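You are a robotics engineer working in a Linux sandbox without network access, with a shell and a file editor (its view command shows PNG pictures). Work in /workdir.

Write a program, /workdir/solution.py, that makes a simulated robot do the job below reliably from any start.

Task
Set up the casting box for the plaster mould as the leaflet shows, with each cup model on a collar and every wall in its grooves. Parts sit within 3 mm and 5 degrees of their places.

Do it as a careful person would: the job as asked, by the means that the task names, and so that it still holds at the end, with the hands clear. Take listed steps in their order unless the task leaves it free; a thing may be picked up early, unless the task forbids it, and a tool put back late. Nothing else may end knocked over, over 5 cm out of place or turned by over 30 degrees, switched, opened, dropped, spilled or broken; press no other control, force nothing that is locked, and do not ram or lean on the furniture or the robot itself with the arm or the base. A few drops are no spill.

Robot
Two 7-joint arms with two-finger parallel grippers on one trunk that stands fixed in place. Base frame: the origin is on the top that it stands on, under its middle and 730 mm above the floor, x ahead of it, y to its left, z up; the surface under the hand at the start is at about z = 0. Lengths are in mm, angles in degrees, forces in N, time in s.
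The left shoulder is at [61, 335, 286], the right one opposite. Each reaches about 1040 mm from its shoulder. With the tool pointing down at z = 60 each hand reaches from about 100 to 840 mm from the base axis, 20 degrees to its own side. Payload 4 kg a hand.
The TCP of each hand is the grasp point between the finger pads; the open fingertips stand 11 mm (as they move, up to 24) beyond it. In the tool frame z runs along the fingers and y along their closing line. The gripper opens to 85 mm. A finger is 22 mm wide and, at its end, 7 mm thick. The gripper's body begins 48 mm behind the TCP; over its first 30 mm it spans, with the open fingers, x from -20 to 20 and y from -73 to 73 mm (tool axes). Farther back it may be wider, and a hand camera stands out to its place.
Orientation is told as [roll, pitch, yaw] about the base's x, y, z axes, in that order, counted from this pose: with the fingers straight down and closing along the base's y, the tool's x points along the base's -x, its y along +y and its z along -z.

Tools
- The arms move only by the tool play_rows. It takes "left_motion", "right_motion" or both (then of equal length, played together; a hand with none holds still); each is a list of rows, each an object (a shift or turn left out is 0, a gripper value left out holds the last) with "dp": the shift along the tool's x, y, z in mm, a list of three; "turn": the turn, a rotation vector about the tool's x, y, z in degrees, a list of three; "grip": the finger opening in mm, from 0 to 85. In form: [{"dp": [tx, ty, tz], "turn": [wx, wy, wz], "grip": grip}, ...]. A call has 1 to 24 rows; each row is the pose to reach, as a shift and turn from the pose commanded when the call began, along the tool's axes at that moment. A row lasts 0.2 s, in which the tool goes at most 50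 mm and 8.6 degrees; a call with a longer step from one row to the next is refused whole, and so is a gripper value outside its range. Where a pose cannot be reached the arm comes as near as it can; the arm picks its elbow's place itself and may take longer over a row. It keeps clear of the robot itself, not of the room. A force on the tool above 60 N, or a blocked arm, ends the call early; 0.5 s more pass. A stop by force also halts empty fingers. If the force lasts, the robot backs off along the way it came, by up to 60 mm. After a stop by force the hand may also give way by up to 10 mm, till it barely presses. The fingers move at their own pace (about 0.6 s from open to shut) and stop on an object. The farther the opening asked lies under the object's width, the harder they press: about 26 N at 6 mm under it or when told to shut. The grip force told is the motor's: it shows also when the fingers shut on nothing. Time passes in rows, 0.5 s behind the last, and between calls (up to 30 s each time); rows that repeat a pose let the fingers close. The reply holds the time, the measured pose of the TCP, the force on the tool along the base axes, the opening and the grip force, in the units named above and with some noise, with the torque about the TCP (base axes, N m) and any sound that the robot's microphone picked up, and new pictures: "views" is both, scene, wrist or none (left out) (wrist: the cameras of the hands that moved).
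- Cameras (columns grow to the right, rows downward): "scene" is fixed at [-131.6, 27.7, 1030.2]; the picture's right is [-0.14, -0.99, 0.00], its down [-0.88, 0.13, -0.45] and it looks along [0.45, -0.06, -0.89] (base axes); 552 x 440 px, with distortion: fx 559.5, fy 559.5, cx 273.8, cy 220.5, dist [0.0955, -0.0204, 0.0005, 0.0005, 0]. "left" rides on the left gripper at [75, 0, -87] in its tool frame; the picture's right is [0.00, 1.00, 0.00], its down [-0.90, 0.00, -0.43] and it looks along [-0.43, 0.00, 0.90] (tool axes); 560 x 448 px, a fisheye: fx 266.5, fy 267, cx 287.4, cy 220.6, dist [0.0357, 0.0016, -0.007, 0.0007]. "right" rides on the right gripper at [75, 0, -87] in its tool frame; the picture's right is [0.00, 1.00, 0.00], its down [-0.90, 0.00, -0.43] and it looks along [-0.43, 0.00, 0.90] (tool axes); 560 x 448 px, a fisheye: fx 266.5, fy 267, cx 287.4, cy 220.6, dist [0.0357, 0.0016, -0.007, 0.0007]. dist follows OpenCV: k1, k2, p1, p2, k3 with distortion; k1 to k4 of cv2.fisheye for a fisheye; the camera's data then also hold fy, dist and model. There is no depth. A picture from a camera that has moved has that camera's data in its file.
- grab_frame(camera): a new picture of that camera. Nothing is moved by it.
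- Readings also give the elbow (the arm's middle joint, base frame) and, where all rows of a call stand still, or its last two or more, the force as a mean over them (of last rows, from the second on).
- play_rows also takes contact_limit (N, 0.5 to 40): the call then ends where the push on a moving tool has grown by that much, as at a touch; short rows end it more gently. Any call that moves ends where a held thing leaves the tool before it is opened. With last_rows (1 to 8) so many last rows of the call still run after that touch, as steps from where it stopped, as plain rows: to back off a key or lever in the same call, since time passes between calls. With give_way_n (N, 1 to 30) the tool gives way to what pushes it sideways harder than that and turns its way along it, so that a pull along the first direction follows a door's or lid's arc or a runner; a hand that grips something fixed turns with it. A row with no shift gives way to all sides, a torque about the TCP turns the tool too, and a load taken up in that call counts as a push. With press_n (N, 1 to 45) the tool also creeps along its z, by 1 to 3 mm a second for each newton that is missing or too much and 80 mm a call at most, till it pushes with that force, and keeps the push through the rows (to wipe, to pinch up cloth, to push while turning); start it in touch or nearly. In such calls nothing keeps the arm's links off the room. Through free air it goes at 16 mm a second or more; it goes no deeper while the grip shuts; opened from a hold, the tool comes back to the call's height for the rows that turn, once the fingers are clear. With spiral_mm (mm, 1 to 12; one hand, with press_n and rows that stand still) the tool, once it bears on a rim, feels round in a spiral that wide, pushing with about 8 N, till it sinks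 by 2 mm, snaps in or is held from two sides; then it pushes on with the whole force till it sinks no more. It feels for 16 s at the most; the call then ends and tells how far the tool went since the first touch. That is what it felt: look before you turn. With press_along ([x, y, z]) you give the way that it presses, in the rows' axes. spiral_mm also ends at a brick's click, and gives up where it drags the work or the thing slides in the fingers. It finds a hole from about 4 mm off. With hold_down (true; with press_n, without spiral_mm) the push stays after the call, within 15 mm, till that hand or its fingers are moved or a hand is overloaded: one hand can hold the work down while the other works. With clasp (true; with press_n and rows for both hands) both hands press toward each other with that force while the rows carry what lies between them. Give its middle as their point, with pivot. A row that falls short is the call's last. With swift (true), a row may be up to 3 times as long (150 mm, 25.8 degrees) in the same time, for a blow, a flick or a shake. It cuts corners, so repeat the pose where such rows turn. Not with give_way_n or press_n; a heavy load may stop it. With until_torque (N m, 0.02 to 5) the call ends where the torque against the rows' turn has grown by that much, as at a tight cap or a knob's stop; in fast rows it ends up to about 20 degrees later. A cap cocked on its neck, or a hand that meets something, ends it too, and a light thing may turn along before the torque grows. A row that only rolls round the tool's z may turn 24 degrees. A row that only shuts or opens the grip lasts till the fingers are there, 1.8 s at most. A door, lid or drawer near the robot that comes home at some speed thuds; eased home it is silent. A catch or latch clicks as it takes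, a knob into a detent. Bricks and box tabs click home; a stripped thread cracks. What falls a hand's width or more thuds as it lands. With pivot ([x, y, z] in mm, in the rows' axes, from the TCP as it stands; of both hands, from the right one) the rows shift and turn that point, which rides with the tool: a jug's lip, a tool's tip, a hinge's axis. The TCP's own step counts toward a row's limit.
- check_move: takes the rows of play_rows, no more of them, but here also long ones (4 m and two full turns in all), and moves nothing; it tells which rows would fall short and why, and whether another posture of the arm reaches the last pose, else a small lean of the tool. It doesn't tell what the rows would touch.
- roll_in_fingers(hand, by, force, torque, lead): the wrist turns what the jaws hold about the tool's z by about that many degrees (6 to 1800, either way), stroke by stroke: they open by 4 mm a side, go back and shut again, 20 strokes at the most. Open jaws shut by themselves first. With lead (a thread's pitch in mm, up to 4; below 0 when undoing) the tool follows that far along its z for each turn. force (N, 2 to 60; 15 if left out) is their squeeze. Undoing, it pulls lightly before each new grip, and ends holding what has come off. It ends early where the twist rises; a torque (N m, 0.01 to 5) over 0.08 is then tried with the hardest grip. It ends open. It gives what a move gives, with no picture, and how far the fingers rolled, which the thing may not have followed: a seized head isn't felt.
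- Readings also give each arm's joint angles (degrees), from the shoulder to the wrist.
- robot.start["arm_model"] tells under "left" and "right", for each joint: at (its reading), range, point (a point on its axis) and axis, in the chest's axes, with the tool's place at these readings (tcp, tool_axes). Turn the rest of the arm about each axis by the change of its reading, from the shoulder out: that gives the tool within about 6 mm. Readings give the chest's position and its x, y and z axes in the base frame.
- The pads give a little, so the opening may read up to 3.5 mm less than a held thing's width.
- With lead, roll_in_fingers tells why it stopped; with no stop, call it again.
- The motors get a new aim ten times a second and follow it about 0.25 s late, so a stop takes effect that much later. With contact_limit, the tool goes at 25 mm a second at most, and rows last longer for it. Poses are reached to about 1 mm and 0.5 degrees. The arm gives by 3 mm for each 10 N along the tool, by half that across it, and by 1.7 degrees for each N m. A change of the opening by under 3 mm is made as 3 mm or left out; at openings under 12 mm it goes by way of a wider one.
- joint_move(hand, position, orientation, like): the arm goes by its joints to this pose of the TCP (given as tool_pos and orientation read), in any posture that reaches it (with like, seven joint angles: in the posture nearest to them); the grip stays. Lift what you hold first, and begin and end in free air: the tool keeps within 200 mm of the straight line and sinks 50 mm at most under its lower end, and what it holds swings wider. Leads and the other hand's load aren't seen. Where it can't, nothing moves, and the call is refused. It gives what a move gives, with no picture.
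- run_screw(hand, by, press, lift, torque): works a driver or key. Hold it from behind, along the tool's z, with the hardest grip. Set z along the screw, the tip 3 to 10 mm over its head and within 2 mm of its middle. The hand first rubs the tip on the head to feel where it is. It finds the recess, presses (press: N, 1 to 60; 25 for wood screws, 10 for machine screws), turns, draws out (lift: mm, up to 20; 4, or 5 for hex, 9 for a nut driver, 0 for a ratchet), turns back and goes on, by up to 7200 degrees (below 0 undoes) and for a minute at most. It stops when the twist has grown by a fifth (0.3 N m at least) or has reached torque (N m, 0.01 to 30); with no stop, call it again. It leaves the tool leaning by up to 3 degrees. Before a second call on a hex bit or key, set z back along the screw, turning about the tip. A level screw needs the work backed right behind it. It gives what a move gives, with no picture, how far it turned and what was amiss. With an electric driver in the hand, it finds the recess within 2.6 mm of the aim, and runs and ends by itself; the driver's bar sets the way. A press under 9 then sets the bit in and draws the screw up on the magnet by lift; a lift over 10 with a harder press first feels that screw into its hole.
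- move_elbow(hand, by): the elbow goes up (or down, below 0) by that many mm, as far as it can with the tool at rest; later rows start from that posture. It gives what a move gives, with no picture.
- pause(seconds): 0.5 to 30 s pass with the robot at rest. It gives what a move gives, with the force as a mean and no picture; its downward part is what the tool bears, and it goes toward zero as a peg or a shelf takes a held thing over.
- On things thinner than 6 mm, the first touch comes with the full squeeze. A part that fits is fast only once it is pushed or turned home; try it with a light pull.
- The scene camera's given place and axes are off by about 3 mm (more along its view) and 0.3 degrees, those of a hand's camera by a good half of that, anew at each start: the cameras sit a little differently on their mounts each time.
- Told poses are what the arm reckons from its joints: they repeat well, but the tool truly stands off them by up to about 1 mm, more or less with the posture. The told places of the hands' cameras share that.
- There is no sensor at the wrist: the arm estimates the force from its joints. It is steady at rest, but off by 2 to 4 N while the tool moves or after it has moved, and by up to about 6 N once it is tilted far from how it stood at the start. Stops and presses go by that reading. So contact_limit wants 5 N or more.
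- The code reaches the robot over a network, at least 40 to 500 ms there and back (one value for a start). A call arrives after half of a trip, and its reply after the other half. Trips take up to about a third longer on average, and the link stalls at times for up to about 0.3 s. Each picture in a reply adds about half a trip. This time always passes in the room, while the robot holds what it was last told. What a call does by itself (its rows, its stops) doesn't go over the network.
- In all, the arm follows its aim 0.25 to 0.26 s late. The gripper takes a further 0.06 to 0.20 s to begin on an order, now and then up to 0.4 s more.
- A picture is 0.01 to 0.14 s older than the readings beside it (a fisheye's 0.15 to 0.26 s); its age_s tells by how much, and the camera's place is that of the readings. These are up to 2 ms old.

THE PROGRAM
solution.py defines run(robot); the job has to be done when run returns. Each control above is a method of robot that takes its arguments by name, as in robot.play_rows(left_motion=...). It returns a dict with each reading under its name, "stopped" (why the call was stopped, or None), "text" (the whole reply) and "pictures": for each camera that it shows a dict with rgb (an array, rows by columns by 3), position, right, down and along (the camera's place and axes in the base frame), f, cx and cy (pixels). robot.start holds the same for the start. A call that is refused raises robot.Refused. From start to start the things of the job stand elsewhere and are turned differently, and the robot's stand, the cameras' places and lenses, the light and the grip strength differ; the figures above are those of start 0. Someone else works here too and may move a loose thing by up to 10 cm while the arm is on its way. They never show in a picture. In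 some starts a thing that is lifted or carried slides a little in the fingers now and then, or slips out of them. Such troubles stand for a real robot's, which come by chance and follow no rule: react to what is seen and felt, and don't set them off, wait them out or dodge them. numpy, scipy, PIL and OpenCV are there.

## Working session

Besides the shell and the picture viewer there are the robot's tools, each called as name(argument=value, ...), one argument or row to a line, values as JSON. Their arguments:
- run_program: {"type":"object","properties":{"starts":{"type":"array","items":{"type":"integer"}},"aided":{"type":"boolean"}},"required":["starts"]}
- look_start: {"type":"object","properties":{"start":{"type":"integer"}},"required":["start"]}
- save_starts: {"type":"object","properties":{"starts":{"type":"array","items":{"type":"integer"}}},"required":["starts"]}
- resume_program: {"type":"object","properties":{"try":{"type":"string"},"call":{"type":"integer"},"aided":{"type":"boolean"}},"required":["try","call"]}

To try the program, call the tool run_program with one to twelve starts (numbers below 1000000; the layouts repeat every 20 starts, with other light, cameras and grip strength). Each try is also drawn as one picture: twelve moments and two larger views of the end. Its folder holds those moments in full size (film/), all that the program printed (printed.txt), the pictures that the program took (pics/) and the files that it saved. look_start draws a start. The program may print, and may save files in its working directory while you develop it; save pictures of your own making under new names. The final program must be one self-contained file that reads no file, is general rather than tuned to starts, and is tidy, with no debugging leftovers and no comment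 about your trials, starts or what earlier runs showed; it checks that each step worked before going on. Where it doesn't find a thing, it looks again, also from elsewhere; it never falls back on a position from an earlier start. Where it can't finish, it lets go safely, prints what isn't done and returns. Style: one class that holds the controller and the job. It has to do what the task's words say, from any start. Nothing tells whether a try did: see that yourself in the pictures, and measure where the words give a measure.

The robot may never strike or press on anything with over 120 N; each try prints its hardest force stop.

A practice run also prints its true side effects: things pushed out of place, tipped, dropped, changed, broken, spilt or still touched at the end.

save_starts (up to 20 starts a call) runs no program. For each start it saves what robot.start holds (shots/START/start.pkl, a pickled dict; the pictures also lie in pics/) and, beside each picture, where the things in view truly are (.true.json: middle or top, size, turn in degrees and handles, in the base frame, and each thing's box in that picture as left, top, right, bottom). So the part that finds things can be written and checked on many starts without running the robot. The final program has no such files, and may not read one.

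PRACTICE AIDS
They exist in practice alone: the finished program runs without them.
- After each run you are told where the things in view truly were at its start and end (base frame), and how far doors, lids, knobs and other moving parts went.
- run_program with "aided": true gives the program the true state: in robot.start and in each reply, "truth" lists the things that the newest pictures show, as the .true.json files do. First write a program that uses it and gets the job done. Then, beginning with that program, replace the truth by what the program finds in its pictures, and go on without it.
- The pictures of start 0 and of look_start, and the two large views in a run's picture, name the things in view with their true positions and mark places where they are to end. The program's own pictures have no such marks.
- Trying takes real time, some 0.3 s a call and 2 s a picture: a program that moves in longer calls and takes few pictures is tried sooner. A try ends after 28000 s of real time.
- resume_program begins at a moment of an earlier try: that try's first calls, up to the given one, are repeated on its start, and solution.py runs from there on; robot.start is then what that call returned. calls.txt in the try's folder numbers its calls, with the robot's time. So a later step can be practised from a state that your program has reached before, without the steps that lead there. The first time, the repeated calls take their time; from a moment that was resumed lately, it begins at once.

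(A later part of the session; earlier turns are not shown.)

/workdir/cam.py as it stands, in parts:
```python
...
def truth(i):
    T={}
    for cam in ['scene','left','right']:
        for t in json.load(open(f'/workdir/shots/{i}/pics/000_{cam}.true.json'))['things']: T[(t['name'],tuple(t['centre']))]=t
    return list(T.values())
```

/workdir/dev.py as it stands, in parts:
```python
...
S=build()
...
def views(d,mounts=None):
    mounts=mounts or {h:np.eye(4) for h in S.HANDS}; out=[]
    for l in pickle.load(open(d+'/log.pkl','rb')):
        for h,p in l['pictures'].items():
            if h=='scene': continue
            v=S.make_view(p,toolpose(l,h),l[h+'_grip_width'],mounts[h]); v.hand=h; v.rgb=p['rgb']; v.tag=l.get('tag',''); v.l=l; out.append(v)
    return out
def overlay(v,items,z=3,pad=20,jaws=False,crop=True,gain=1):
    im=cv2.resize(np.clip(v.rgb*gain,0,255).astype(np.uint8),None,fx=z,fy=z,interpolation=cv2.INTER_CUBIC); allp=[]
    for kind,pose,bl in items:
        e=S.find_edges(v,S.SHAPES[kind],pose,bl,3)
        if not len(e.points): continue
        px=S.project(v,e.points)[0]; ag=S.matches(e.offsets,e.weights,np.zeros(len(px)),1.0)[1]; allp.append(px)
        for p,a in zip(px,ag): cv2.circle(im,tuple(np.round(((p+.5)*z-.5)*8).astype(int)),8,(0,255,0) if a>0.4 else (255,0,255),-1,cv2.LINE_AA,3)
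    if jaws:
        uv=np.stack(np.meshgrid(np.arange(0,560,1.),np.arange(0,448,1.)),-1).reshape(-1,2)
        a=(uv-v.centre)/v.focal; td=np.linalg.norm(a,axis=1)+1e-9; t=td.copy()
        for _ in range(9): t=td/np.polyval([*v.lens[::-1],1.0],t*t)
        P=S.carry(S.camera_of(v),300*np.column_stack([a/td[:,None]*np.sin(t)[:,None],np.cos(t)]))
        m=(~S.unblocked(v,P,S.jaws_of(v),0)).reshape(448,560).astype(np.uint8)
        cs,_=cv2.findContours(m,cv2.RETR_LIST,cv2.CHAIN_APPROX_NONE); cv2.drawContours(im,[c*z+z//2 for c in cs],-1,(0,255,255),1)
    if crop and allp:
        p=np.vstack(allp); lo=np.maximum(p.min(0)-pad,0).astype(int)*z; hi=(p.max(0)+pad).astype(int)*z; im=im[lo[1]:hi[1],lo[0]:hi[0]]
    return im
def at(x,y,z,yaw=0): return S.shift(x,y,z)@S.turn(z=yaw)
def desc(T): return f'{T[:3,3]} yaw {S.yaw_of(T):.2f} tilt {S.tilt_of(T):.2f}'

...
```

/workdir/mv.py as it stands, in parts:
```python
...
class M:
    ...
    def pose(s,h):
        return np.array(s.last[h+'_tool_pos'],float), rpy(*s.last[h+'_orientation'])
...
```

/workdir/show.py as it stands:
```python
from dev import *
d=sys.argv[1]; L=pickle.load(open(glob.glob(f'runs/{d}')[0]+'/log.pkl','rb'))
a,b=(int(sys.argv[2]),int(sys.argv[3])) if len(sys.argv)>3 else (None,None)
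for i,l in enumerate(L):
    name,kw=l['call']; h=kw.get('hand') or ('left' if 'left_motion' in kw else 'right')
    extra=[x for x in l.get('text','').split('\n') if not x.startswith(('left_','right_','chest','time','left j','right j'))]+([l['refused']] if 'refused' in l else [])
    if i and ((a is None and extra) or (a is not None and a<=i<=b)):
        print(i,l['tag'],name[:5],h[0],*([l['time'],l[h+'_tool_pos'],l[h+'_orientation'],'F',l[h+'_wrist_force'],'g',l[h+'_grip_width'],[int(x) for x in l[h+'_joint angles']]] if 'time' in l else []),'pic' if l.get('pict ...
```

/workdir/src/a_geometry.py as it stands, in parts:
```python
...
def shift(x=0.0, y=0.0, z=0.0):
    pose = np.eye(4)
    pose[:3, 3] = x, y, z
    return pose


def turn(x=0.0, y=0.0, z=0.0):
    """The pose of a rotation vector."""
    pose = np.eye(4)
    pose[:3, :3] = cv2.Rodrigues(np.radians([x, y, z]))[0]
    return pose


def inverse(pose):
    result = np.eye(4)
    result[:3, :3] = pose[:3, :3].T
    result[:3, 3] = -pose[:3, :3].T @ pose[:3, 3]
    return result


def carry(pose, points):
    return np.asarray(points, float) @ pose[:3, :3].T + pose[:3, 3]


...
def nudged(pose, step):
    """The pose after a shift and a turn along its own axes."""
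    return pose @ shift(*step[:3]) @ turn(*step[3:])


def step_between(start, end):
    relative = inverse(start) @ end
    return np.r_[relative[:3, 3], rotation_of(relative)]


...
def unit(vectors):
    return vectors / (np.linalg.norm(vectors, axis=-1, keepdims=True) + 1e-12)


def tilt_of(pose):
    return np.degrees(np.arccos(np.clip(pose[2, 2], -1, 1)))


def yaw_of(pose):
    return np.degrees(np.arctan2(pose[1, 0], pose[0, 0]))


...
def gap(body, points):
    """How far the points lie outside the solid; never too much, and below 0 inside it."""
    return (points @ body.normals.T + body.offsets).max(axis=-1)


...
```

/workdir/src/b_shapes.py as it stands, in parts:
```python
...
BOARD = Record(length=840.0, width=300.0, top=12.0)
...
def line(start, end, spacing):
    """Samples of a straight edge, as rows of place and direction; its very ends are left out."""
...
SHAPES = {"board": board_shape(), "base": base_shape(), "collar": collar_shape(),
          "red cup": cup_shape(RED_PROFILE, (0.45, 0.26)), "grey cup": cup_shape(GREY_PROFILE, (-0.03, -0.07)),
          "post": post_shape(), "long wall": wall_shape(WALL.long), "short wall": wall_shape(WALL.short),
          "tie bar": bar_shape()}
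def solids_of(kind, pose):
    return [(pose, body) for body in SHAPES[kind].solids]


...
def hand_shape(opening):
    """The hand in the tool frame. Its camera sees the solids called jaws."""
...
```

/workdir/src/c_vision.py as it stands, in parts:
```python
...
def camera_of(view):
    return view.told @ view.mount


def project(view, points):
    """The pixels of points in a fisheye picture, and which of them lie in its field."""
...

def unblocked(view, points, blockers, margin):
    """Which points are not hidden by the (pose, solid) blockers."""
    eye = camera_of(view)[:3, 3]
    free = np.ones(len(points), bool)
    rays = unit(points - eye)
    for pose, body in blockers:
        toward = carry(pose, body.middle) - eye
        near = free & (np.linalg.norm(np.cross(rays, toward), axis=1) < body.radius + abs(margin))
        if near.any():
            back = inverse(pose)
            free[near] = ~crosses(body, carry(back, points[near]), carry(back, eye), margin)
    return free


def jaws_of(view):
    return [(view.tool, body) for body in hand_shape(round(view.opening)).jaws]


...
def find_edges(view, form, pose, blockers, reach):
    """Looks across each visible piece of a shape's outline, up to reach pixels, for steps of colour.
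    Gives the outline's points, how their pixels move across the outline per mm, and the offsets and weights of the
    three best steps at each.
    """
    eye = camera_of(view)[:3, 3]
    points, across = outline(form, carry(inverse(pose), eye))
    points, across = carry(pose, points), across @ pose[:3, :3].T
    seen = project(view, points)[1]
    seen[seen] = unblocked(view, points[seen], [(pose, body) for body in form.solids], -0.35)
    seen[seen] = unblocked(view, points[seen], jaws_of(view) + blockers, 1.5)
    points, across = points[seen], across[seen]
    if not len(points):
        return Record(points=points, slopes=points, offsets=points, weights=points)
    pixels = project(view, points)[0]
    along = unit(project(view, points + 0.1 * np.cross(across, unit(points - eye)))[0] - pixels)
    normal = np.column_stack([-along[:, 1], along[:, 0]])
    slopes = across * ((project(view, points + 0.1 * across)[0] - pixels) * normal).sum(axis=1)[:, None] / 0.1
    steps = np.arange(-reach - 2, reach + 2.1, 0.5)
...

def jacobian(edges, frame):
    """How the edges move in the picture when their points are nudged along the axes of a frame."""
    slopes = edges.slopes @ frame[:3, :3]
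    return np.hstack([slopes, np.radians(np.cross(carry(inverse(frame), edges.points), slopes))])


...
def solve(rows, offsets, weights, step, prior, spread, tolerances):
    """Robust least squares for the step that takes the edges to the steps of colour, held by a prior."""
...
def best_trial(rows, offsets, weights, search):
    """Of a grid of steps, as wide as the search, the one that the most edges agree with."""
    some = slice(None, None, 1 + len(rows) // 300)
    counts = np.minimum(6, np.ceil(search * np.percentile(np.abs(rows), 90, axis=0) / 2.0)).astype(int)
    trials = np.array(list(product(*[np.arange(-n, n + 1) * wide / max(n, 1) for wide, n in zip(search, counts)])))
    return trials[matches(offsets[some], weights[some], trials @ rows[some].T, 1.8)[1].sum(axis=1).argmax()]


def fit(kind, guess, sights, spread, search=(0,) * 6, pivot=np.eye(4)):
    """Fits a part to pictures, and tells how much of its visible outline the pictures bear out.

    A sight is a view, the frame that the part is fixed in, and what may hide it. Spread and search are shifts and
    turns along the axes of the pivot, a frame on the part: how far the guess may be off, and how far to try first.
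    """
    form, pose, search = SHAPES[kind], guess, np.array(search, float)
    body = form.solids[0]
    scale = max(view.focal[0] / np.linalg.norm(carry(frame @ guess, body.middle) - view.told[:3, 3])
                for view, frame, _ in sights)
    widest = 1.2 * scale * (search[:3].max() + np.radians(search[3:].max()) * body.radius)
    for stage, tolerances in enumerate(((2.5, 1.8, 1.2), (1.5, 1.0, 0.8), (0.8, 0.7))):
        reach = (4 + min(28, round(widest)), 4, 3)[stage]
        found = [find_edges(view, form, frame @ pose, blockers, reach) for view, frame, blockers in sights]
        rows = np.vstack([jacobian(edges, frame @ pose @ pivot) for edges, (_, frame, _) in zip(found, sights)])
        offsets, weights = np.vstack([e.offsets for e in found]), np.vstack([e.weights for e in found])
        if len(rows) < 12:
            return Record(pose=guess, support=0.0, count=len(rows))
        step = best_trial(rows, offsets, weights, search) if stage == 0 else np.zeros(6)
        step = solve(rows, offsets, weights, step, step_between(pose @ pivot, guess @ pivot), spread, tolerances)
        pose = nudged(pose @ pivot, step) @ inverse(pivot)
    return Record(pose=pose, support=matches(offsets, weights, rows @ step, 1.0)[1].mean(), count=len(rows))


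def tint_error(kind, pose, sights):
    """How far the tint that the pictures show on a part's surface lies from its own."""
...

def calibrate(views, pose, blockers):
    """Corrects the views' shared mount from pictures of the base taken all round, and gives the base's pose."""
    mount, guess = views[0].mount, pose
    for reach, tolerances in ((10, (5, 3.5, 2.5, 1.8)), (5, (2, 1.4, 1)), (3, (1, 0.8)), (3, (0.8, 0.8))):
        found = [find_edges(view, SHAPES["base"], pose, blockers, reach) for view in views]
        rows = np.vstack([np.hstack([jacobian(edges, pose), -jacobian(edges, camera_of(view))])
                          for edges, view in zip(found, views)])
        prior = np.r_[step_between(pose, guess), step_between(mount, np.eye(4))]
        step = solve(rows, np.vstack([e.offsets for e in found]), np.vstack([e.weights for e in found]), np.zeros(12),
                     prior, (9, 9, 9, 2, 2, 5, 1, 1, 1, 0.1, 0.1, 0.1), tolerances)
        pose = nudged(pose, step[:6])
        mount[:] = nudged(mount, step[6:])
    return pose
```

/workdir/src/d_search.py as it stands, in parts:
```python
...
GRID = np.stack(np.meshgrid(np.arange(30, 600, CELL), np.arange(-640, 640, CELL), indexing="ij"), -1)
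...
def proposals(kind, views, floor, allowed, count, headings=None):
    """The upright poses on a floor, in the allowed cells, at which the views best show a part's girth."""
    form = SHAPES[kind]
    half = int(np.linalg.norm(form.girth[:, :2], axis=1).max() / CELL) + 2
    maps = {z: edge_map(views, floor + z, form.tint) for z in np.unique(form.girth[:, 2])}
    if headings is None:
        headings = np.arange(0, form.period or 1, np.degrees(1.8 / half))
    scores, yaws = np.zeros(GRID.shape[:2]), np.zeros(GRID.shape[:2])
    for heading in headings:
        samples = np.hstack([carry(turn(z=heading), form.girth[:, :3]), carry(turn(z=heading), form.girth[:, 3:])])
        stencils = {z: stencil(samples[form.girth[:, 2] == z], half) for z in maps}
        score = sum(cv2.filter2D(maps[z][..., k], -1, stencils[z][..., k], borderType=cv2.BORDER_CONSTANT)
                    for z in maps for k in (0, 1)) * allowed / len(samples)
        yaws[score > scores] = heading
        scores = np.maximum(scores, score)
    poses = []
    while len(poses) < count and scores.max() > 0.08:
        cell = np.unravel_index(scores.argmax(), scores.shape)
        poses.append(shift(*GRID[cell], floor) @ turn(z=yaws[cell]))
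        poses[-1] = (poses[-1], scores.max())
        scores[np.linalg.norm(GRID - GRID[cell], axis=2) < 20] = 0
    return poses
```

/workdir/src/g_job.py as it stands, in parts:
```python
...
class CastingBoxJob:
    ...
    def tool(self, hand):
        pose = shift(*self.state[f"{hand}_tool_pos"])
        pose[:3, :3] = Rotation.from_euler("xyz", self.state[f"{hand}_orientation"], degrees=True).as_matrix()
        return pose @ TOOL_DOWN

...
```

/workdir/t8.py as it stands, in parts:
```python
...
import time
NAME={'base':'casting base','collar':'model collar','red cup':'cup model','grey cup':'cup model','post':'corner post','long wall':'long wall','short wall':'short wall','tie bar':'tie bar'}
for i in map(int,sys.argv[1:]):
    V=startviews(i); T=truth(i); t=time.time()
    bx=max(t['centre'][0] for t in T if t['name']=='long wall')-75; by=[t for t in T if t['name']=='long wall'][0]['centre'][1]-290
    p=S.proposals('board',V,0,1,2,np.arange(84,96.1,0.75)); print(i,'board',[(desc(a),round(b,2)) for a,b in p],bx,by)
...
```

```bash
cd /workdir && sed -i 's/^        print(i,l\[.tag.\],name\[:5\],h\[0\],/        n+=1\n        if a is None and n>6: break\n        print(i,l["tag"],name[:5],h[0],/; s/^for i,l in enumerate(L):/n=0\nfor i,l in enumerate(L):/; s/if not x.startswith((.left_.,/if not x.startswith(("hardest","stops so","left_",/' show.py && cat > t11.py <<'E'
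from dev import *
I=np.eye(4)
p=dict(face=0.4,tip=12.54,half=11.0,back=6.91,endz=10.49,far=11.09,dx=0.,dz=0.)
def form(p,g):
    E=[]
    for s in (-1,1):
        y=s*(g+p['face']); b=s*(g+p['back'])
        E+=[S.line((-7,y,p['tip']),(7,y,p['tip']),1),S.line((-p['far'],y,-24),(-p['far'],y,4),1.5),
            S.line((10,s*(g+0.5),p['endz']),(10,s*(g+7),p['endz']),0.5),S.line((p['half'],b,-2),(p['half'],b,8),1)]
    E=np.vstack(E); E[:,0]+=p['dx']; E[:,2]+=p['dz']
    return S.Record(edges=E,flanks=np.zeros((0,6)),solids=[])
J=S.jaws_of
def pads(v,reach):
    S.jaws_of=lambda v:[]; e=S.find_edges(v,form(p,42.6),v.tool,[],reach); S.jaws_of=J; return e
G=[]
for i in (2,3,6,7,10,14,17):
    V=views(f'runs/012_start{i}'); b=[t for t in truth(i) if t['name']=='casting base'][0]
    for h in S.HANDS:
        B=[v for v in V if v.hand==h and v.tag=='calibration' and v.tool[2,3]<200]
        if len(B)<4: continue
        e=pads(B[0],12); rr=-S.jacobian(e,S.camera_of(B[0])); st=S.best_trial(rr,e.offsets,e.weights,np.array([4,4,5,0,0,0.])); B[0].mount[:]=S.nudged(I,S.solve(rr,e.offsets,e.weights,st,np.zeros(6),(2,2,2,.1,.1,.15),(2,1.5,1)))
        T=S.fit('base',at(*b['centre'][:2],12,b['yaw']),[(v,I,[]) for v in B],(3,3,3,2,2,2),(2,2,0,0,0,0)).pose
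        G.append([i,h,B,T,b['tilt']])
for it in range(4):
    R=[];O=[];W=[]; n=2+12*len(G)
    for k,(i,h,B,T,_) in enumerate(G):
        for v in B:
            e=S.find_edges(v,S.SHAPES['base'],T,[],3); r=np.zeros((len(e.points),n)); r[:,2+12*k:8+12*k]=-S.jacobian(e,S.camera_of(v)); r[:,8+12*k:14+12*k]=S.jacobian(e,T); R.append(r);O.append(e.offsets);W.append(e.weights)
            e=pads(v,3); r=np.zeros((len(e.points),n)); r[:,2+12*k:8+12*k]=-S.jacobian(e,S.camera_of(v)); j=S.jacobian(e,v.tool); r[:,0]=j[:,0]; r[:,1]=j[:,2]; R.append(r);O.append(e.offsets);W.append(e.weights)
    R=np.vstack(R);O=np.vstack(O);W=np.vstack(W)
    prior=np.concatenate([np.zeros(2)]+[np.r_[S.step_between(g[2][0].mount,I),np.zeros(6)] for g in G])
    st=S.solve(R,O,W,np.zeros(n),prior,[3,3]+[2,2,2,.15,.15,.15,5,5,5,2,2,2]*len(G),(1.5,1.0,0.8))
    p['dx']+=st[0]; p['dz']+=st[1]
    for k,g in enumerate(G): g[2][0].mount[:]=S.nudged(g[2][0].mount,st[2+12*k:8+12*k]); g[3]=S.nudged(g[3],st[8+12*k:14+12*k])
print(p['dx'],p['dz'])
for i,h,B,T,t in G:
    d=np.array([S.step_between(T,S.fit('base',T,[(v,I,[])],(3,3,3,2,2,2)).pose) for v in B])
    print(i,h[0],t,desc(T),S.step_between(I,B[0].mount),abs(d).max(0))
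E
python t11.py
```

```text
-0.32065899385723323 -0.6414074346361474
2 l 0 [320.04  64.98  11.3 ] yaw -90.06 tilt 0.05 [-1.19 -0.37 -4.39 -0.1   0.14  0.05] [0.12 0.03 0.2  0.17 0.22 0.08]
3 l 0 [209.8  -78.82  11.12] yaw 58.35 tilt 0.13 [-2.41  2.03 -0.97  0.07  0.2  -0.33] [0.22 0.15 0.28 0.11 0.1  0.06]
3 r 0 [209.54 -79.92  11.09] yaw 58.27 tilt 0.18 [-1.36  0.91  1.48  0.09  0.29  0.1 ] [0.11 0.19 0.18 0.19 0.24 0.07]
6 l 0 [217.23  58.81  11.36] yaw -78.72 tilt 0.07 [0.02 1.68 0.26 0.03 0.   0.13] [0.15 0.22 0.17 0.17 0.13 0.1 ]
6 r 0 [217.68  58.76  11.48] yaw -78.69 tilt 0.07 [ 2.74 -0.55 -2.53  0.06 -0.05  0.02] [0.22 0.14 0.22 0.18 0.14 0.11]
7 l 1 [258.27 -49.53   9.71] yaw -0.81 tilt 0.82 [-0.   -0.25  1.98 -0.19  0.04  0.14] [0.28 0.05 0.22 0.1  0.1  0.04]
7 r 1 [258.31 -49.28  10.16] yaw -0.76 tilt 0.85 [-0.52 -0.58 -2.41 -0.14  0.1  -0.1 ] [0.28 0.08 0.07 0.04 0.15 0.03]
10 l 1 [255.6   20.27   9.99] yaw 27.66 tilt 1.06 [-0.9  -0.12 -1.08 -0.24  0.02 -0.13] [0.31 0.21 0.17 0.09 0.1  0.06]
10 r 1 [255.32  20.73   9.82] yaw 27.61 tilt 1.03 [ 2.08  0.23 -1.5  -0.01  0.18  0.13] [0.19 0.11 0.26 0.21 0.23 0.06]
14 l 0 [292.39 119.94  11.52] yaw 91.41 tilt 0.07 [-1.42 -0.88 -0.62 -0.05  0.14  0.02] [0.22 0.09 0.31 0.29 0.17 0.07]
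14 r 0 [292.61 120.14  11.69] yaw 91.47 tilt 0.10 [-0.12  1.81 -3.63 -0.07  0.12  0.08] [0.13 0.08 0.19 0.08 0.15 0.04]
17 l 0 [310.52  15.75  11.15] yaw 104.33 tilt 0.06 [-0.71  2.7   2.02 -0.01 -0.12 -0.08] [0.06 0.13 0.18 0.13 0.1  0.12]
```

```bash
cd /workdir && python - <<'E'
s=open('src/b_shapes.py').read()
s+='''

def pads_shape(opening):
    """The edges of the wide open finger pads that the hand's camera sees best, in the tool frame."""
    g, edges = opening / 2 + 0.4, []
    for side in (-1, 1):
        inner, outer = side * g, side * (g + 6.5)
        edges += [line((-7, inner, 11.9), (7, inner, 11.9), 1), line((-11.4, inner, -24), (-11.4, inner, 4), 1.5),
                  line((9.7, inner, 9.85), (9.7, outer, 9.85), 0.5), line((10.7, outer, -2), (10.7, outer, 8), 1)]
    return Record(solids=[], edges=np.vstack(edges), flanks=np.zeros((0, 6)))
'''
open('src/b_shapes.py','w').write(s)
s=open('src/c_vision.py').read()
s=s.replace('''def jaws_of(view):
    return [(view.tool, body) for body in hand_shape(round(view.opening)).jaws]
''','''def sight(view, blockers=(), frame=np.eye(4)):
    """A view, the frame that a part is fixed in while it is taken, and what may hide the part."""
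    return view, frame, [(view.tool, body) for body in hand_shape(round(view.opening)).jaws] + list(blockers)
''').replace("jaws_of(view) + blockers","blockers")
s=s.replace('''    A sight is a view, the frame that the part is fixed in, and what may hide it. Spread and search are shifts and
    turns along the axes of the pivot, a frame on the part: how far the guess may be off, and how far to try first.
''','''    Spread and search are shifts and turns along the axes of the pivot, a frame on the part: how far the guess may be
    off, and how far to try first.
''')
s=s[:s.index('def calibrate(')]+'''def calibrate(views, base=None):
    """Corrects the views' shared mount by the open finger pads and, if it is given, by the base seen both ways."""
    mount, spread = views[0].mount, (2, 2, 2, 0.12, 0.12, 0.15, 5, 5, 5, 2, 2, 2)
    for stage, tolerances in enumerate(((2, 1.5), (1.5, 1), (1, 0.8))):
        found, rows = [], []
        for view in views:
            found.append(find_edges(view, pads_shape(view.opening), view.tool, [], 4 if stage else 14))
            rows.append(np.pad(-jacobian(found[-1], camera_of(view)), ((0, 0), (0, 6))))
            if base is not None:
                found.append(find_edges(view, SHAPES["base"], base, sight(view)[2], 4))
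                rows.append(np.hstack([-jacobian(found[-1], camera_of(view)), jacobian(found[-1], base)]))
        rows, (offsets, weights) = np.vstack(rows), steps_of(found)
        search = np.r_[[5, 5, 6] if base is None and stage == 0 else [0, 0, 0], np.zeros(9)]
        step = solve(rows, offsets, weights, best_trial(rows, offsets, weights, search),
                     np.r_[step_between(mount, np.eye(4)), np.zeros(6)], spread, tolerances)
        mount[:] = nudged(mount, step[:6])
        base = None if base is None else nudged(base, step[6:])
'''
s=s.replace("offsets, weights = np.vstack([e.offsets for e in found]), np.vstack([e.weights for e in found])","offsets, weights = steps_of(found)")
s=s.replace("def jacobian(",'''def steps_of(found):
    return np.vstack([edges.offsets for edges in found]), np.vstack([edges.weights for edges in found])


def jacobian(''')
open('src/c_vision.py','w').write(s)

s=open('src/d_search.py').read()
s=s.replace('''        poses[-1] = (poses[-1], scores.max())
''','')
s+='''

def board_edge(board, points):
    """How far points lie beyond the board's nearest edge, and the way out over that edge."""
    local = (points - board[:2, 3]) @ board[:2, :2]
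    beyond = np.abs(local) - (BOARD.length / 2, BOARD.width / 2)
    nearest = beyond == beyond.max(axis=-1, keepdims=True)
    return beyond.max(axis=-1), unit(nearest * np.sign(local)) @ board[:2, :2].T


def stances(kind, pose, board):
    """The ways in which a part may stand about there, each with how loosely it is to be fitted."""
    level = (4, 4, 0.3, 0.3, 0.3, 3)
    if kind == "post":
        return [(pose @ turn(z=yaw), level) for yaw in (0, 90, 180, 270)]
    if SHAPES[kind].period:
        return [(pose, (4, 4, 0.5, 1, 1, 3))]
    (x, y), radius = pose[:2, 3], np.abs(SHAPES[kind].girth[:, 0]).max()
    beyond, outward = board_edge(board, pose[:2, 3])
    found = [(shift(x, y, z), level) for z, borne in ((BOARD.top, beyond < 6), (0, beyond > radius - 8)) if borne]
    if -12 < beyond < radius + 6:
        slope = BOARD.top / (radius + np.clip(beyond, 2, radius))
        heading = turn(z=np.degrees(np.arctan2(outward[1], outward[0])))
        found.append((shift(x, y, radius * slope) @ heading @ turn(y=np.degrees(np.arcsin(slope))), (5, 5, 1, 2, 4, 1)))
    return found


def sights_of(kind, pose, views, blockers):
    """The sights of the views that have a part near their middle, the nearest first."""
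    middle = carry(pose, SHAPES[kind].solids[0].middle)
    near = [view for view in views if project(view, middle)[1]]
    near.sort(key=lambda view: np.linalg.norm(view.told[:3, 3] - middle))
    return [sight(view, blockers) for view in near[:4]]


def identify(kind, guesses, views, blockers, search):
    """The best fit from the (pose, spread) guesses, with its tint's error; None where the views don't show the place."""
    sights = sights_of(kind, guesses[0][0], views, blockers)
    if not sights:
        return None
    search = (search, search, 0, 0, 0, 0)
    best = max((fit(kind, pose, sights, spread, search) for pose, spread in guesses), key=lambda found: found.support)
    best.tint_error = tint_error(kind, best.pose, sights)
    return best if best.count >= 30 else None
'''
open('src/d_search.py','w').write(s)
s=open('dev.py').read()
s=s.replace("S.jaws_of(v)","S.sight(v)[2]").replace("e=S.find_edges(v,S.SHAPES[kind],pose,bl,3)","e=S.find_edges(v,S.SHAPES[kind],pose,S.sight(v,bl)[2],3)")
s=s.replace("for h,p in l['pictures'].items():","for h,p in l.get('pictures',{}).items():")
s+='''
NAME={'base':'casting base','collar':'model collar','red cup':'cup model','grey cup':'cup model','post':'corner post','long wall':'long wall','short wall':'short wall','tie bar':'tie bar'}
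def truths(i,kind): return [t for t in truth(i%20) if t['name']==NAME[kind] and (kind[-3:]!='cup' or (t['size'][2]>45)==(kind=='red cup'))]
'''
open('dev.py','w').write(s)
E
cat > t12.py <<'E'
from dev import *
import time
for i in map(int,sys.argv[1:]):
    V=views(f'runs/012_start{i}'); t0=time.time()
    for v in V[:2]: S.calibrate([v])
    board=S.proposals('board',V[:2],0,1,1,np.arange(84,96.1,0.75))[0]
    V=[v for v in V if v.tag=='lookout' or (v.tag=='calibration' and S.tilt_of(v.tool)>170)]
    r=S.identify('board',[(board,(5,5,.2,.05,.05,1))],V,[],4); board=r.pose; print(i,'board',desc(board),round(r.support,2),round(r.tint_error,2))
    beyond=S.board_edge(board,S.GRID)[0]; bl=[]; inside=S.GRID[...,0]<board[0,3]+150
    for kind in ('base','long wall','short wall','collar','red cup','tie bar','post','grey cup'):
        tt=truths(i,kind); free=inside.copy()
        for T,b in bl:
            m=np.linalg.norm(S.GRID-S.carry(T,b.middle)[:2],axis=2)<b.radius+8
            P=np.column_stack([S.GRID[m],np.full(m.sum(),S.carry(T,b.middle)[2])]); free[m]&=S.gap(b,S.carry(S.inverse(T),P))>8
        n=len(tt)+2
        P=S.proposals(kind,V,24 if 'wall' in kind else 12,free&(beyond<15),n)
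        if not S.SHAPES[kind].period: P+=S.proposals(kind,V,0,free&(beyond>15),2)
        out=[]
        for p in P:
            r=S.identify(kind,S.stances(kind,p,board),V,bl,6)
            if r is None: out.append('none'); continue
            c=S.carry(r.pose,S.SHAPES[kind].solids[0].middle); t=min(tt,key=lambda t:np.linalg.norm(c[:2]-t['centre'][:2])); d=np.linalg.norm(c[:2]-t['centre'][:2])
            dy=(S.yaw_of(r.pose)-t['yaw']+180)%360-180 if kind=='post' else S.tilt_of(r.pose)-t['tilt']
            out.append(('[%.2f %.2f d%.1f %d]'%(r.support,r.tint_error,d,dy)) if d<6 else '%.2f %.2f,'%(r.support,r.tint_error))
            if d<6: bl+=S.solids_of(kind,r.pose)
            if d<6 and 'wall' in kind: bl.append((r.pose,S.HOLDER_BAY))
        print('  ',kind,*out)
    print(round(time.time()-t0,1))
E
python t12.py 3 6 14
```

```text
3 board [308.75 -94.02  -0.77] yaw 90.09 tilt 0.05 0.51 inf
   base [0.80 0.09 d1.4 0] 0.06 0.10, 0.31 0.11,
   long wall [0.84 0.06 d0.5 0] [0.88 0.03 d1.0 0] 0.46 0.11, 0.53 0.19,
   short wall [0.72 0.11 d0.6 0] [0.78 0.11 d0.8 0] 0.40 0.20, 0.28 0.15,
   collar [0.84 0.06 d1.0 0] [0.73 0.05 d1.3 0] 0.38 0.48, 0.31 0.51,
   red cup [0.85 0.16 d2.6 0] 0.28 0.36, 0.55 0.49, none
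   tie bar [0.77 0.27 d0.9 2] [0.83 0.26 d0.7 2] 0.28 0.65, 0.32 0.63,
   post [0.69 0.14 d1.1 1] [0.69 0.13 d0.6 0] [0.70 0.15 d0.9 0] [0.62 0.16 d0.7 0] 0.30 0.07, 0.18 0.04,
   grey cup [0.66 0.11 d1.0 0] 0.25 0.25, 0.20 0.21, 0.31 0.09, 0.32 0.46,
26.7
6 board [310.45  64.36  -0.85] yaw 90.01 tilt 0.05 0.53 inf
   base [0.80 0.10 d0.8 0] 0.21 0.12, 0.10 0.06,
   long wall [0.87 0.05 d0.5 0] [0.81 0.03 d0.6 0] 0.38 0.14, 0.13 0.10,
   short wall [0.79 0.14 d0.5 0] [0.87 0.09 d0.2 0] 0.19 0.23, 0.33 0.14,
   collar [0.96 0.12 d0.2 0] [0.77 0.08 d0.2 0] 0.22 0.62, 0.24 0.55,
   red cup 0.29 0.33, 0.25 0.36, [0.79 0.17 d1.3 0] 0.17 0.52,
   tie bar [0.79 0.27 d0.8 2] [0.86 0.23 d0.4 2] 0.24 0.68, 0.25 0.65,
   post [0.72 0.11 d0.2 0] [0.67 0.14 d0.1 0] [0.74 0.14 d0.3 0] [0.81 0.13 d0.1 0] 0.31 0.08, 0.30 0.19,
   grey cup [0.73 0.08 d0.2 0] 0.26 0.11, 0.19 0.10, 0.33 0.10, 0.38 0.51,
31.3
14 board [361.44 116.55  -0.84] yaw 89.93 tilt 0.04 0.51 inf
   base [0.77 0.07 d1.2 0] 0.22 0.12, 0.37 0.09,
   long wall [0.71 0.05 d0.8 0] [0.76 0.02 d0.9 0] 0.46 0.15, 0.36 0.11,
   short wall [0.74 0.11 d1.6 1] [0.77 0.10 d1.0 1] 0.19 0.25, 0.37 0.18,
   collar [0.71 0.09 d0.9 0] 0.14 0.48, 0.21 0.52, [0.78 0.10 d0.7 0] 0.13 0.66,
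   red cup [0.79 0.13 d0.6 0] 0.26 0.36, 0.25 0.36,
   tie bar [0.70 0.21 d1.9 2] [0.75 0.21 d1.1 1] 0.26 0.64, 0.34 0.51,
   post [0.63 0.11 d0.3 -1] 0.50 0.15, [0.74 0.13 d0.8 0] [0.60 0.13 d0.9 0] [0.73 0.13 d1.2 0] 0.26 0.20,
   grey cup [0.71 0.06 d1.5 0] 0.35 0.22, 0.27 0.15, 0.38 0.55, 0.31 0.10,
29.9
```

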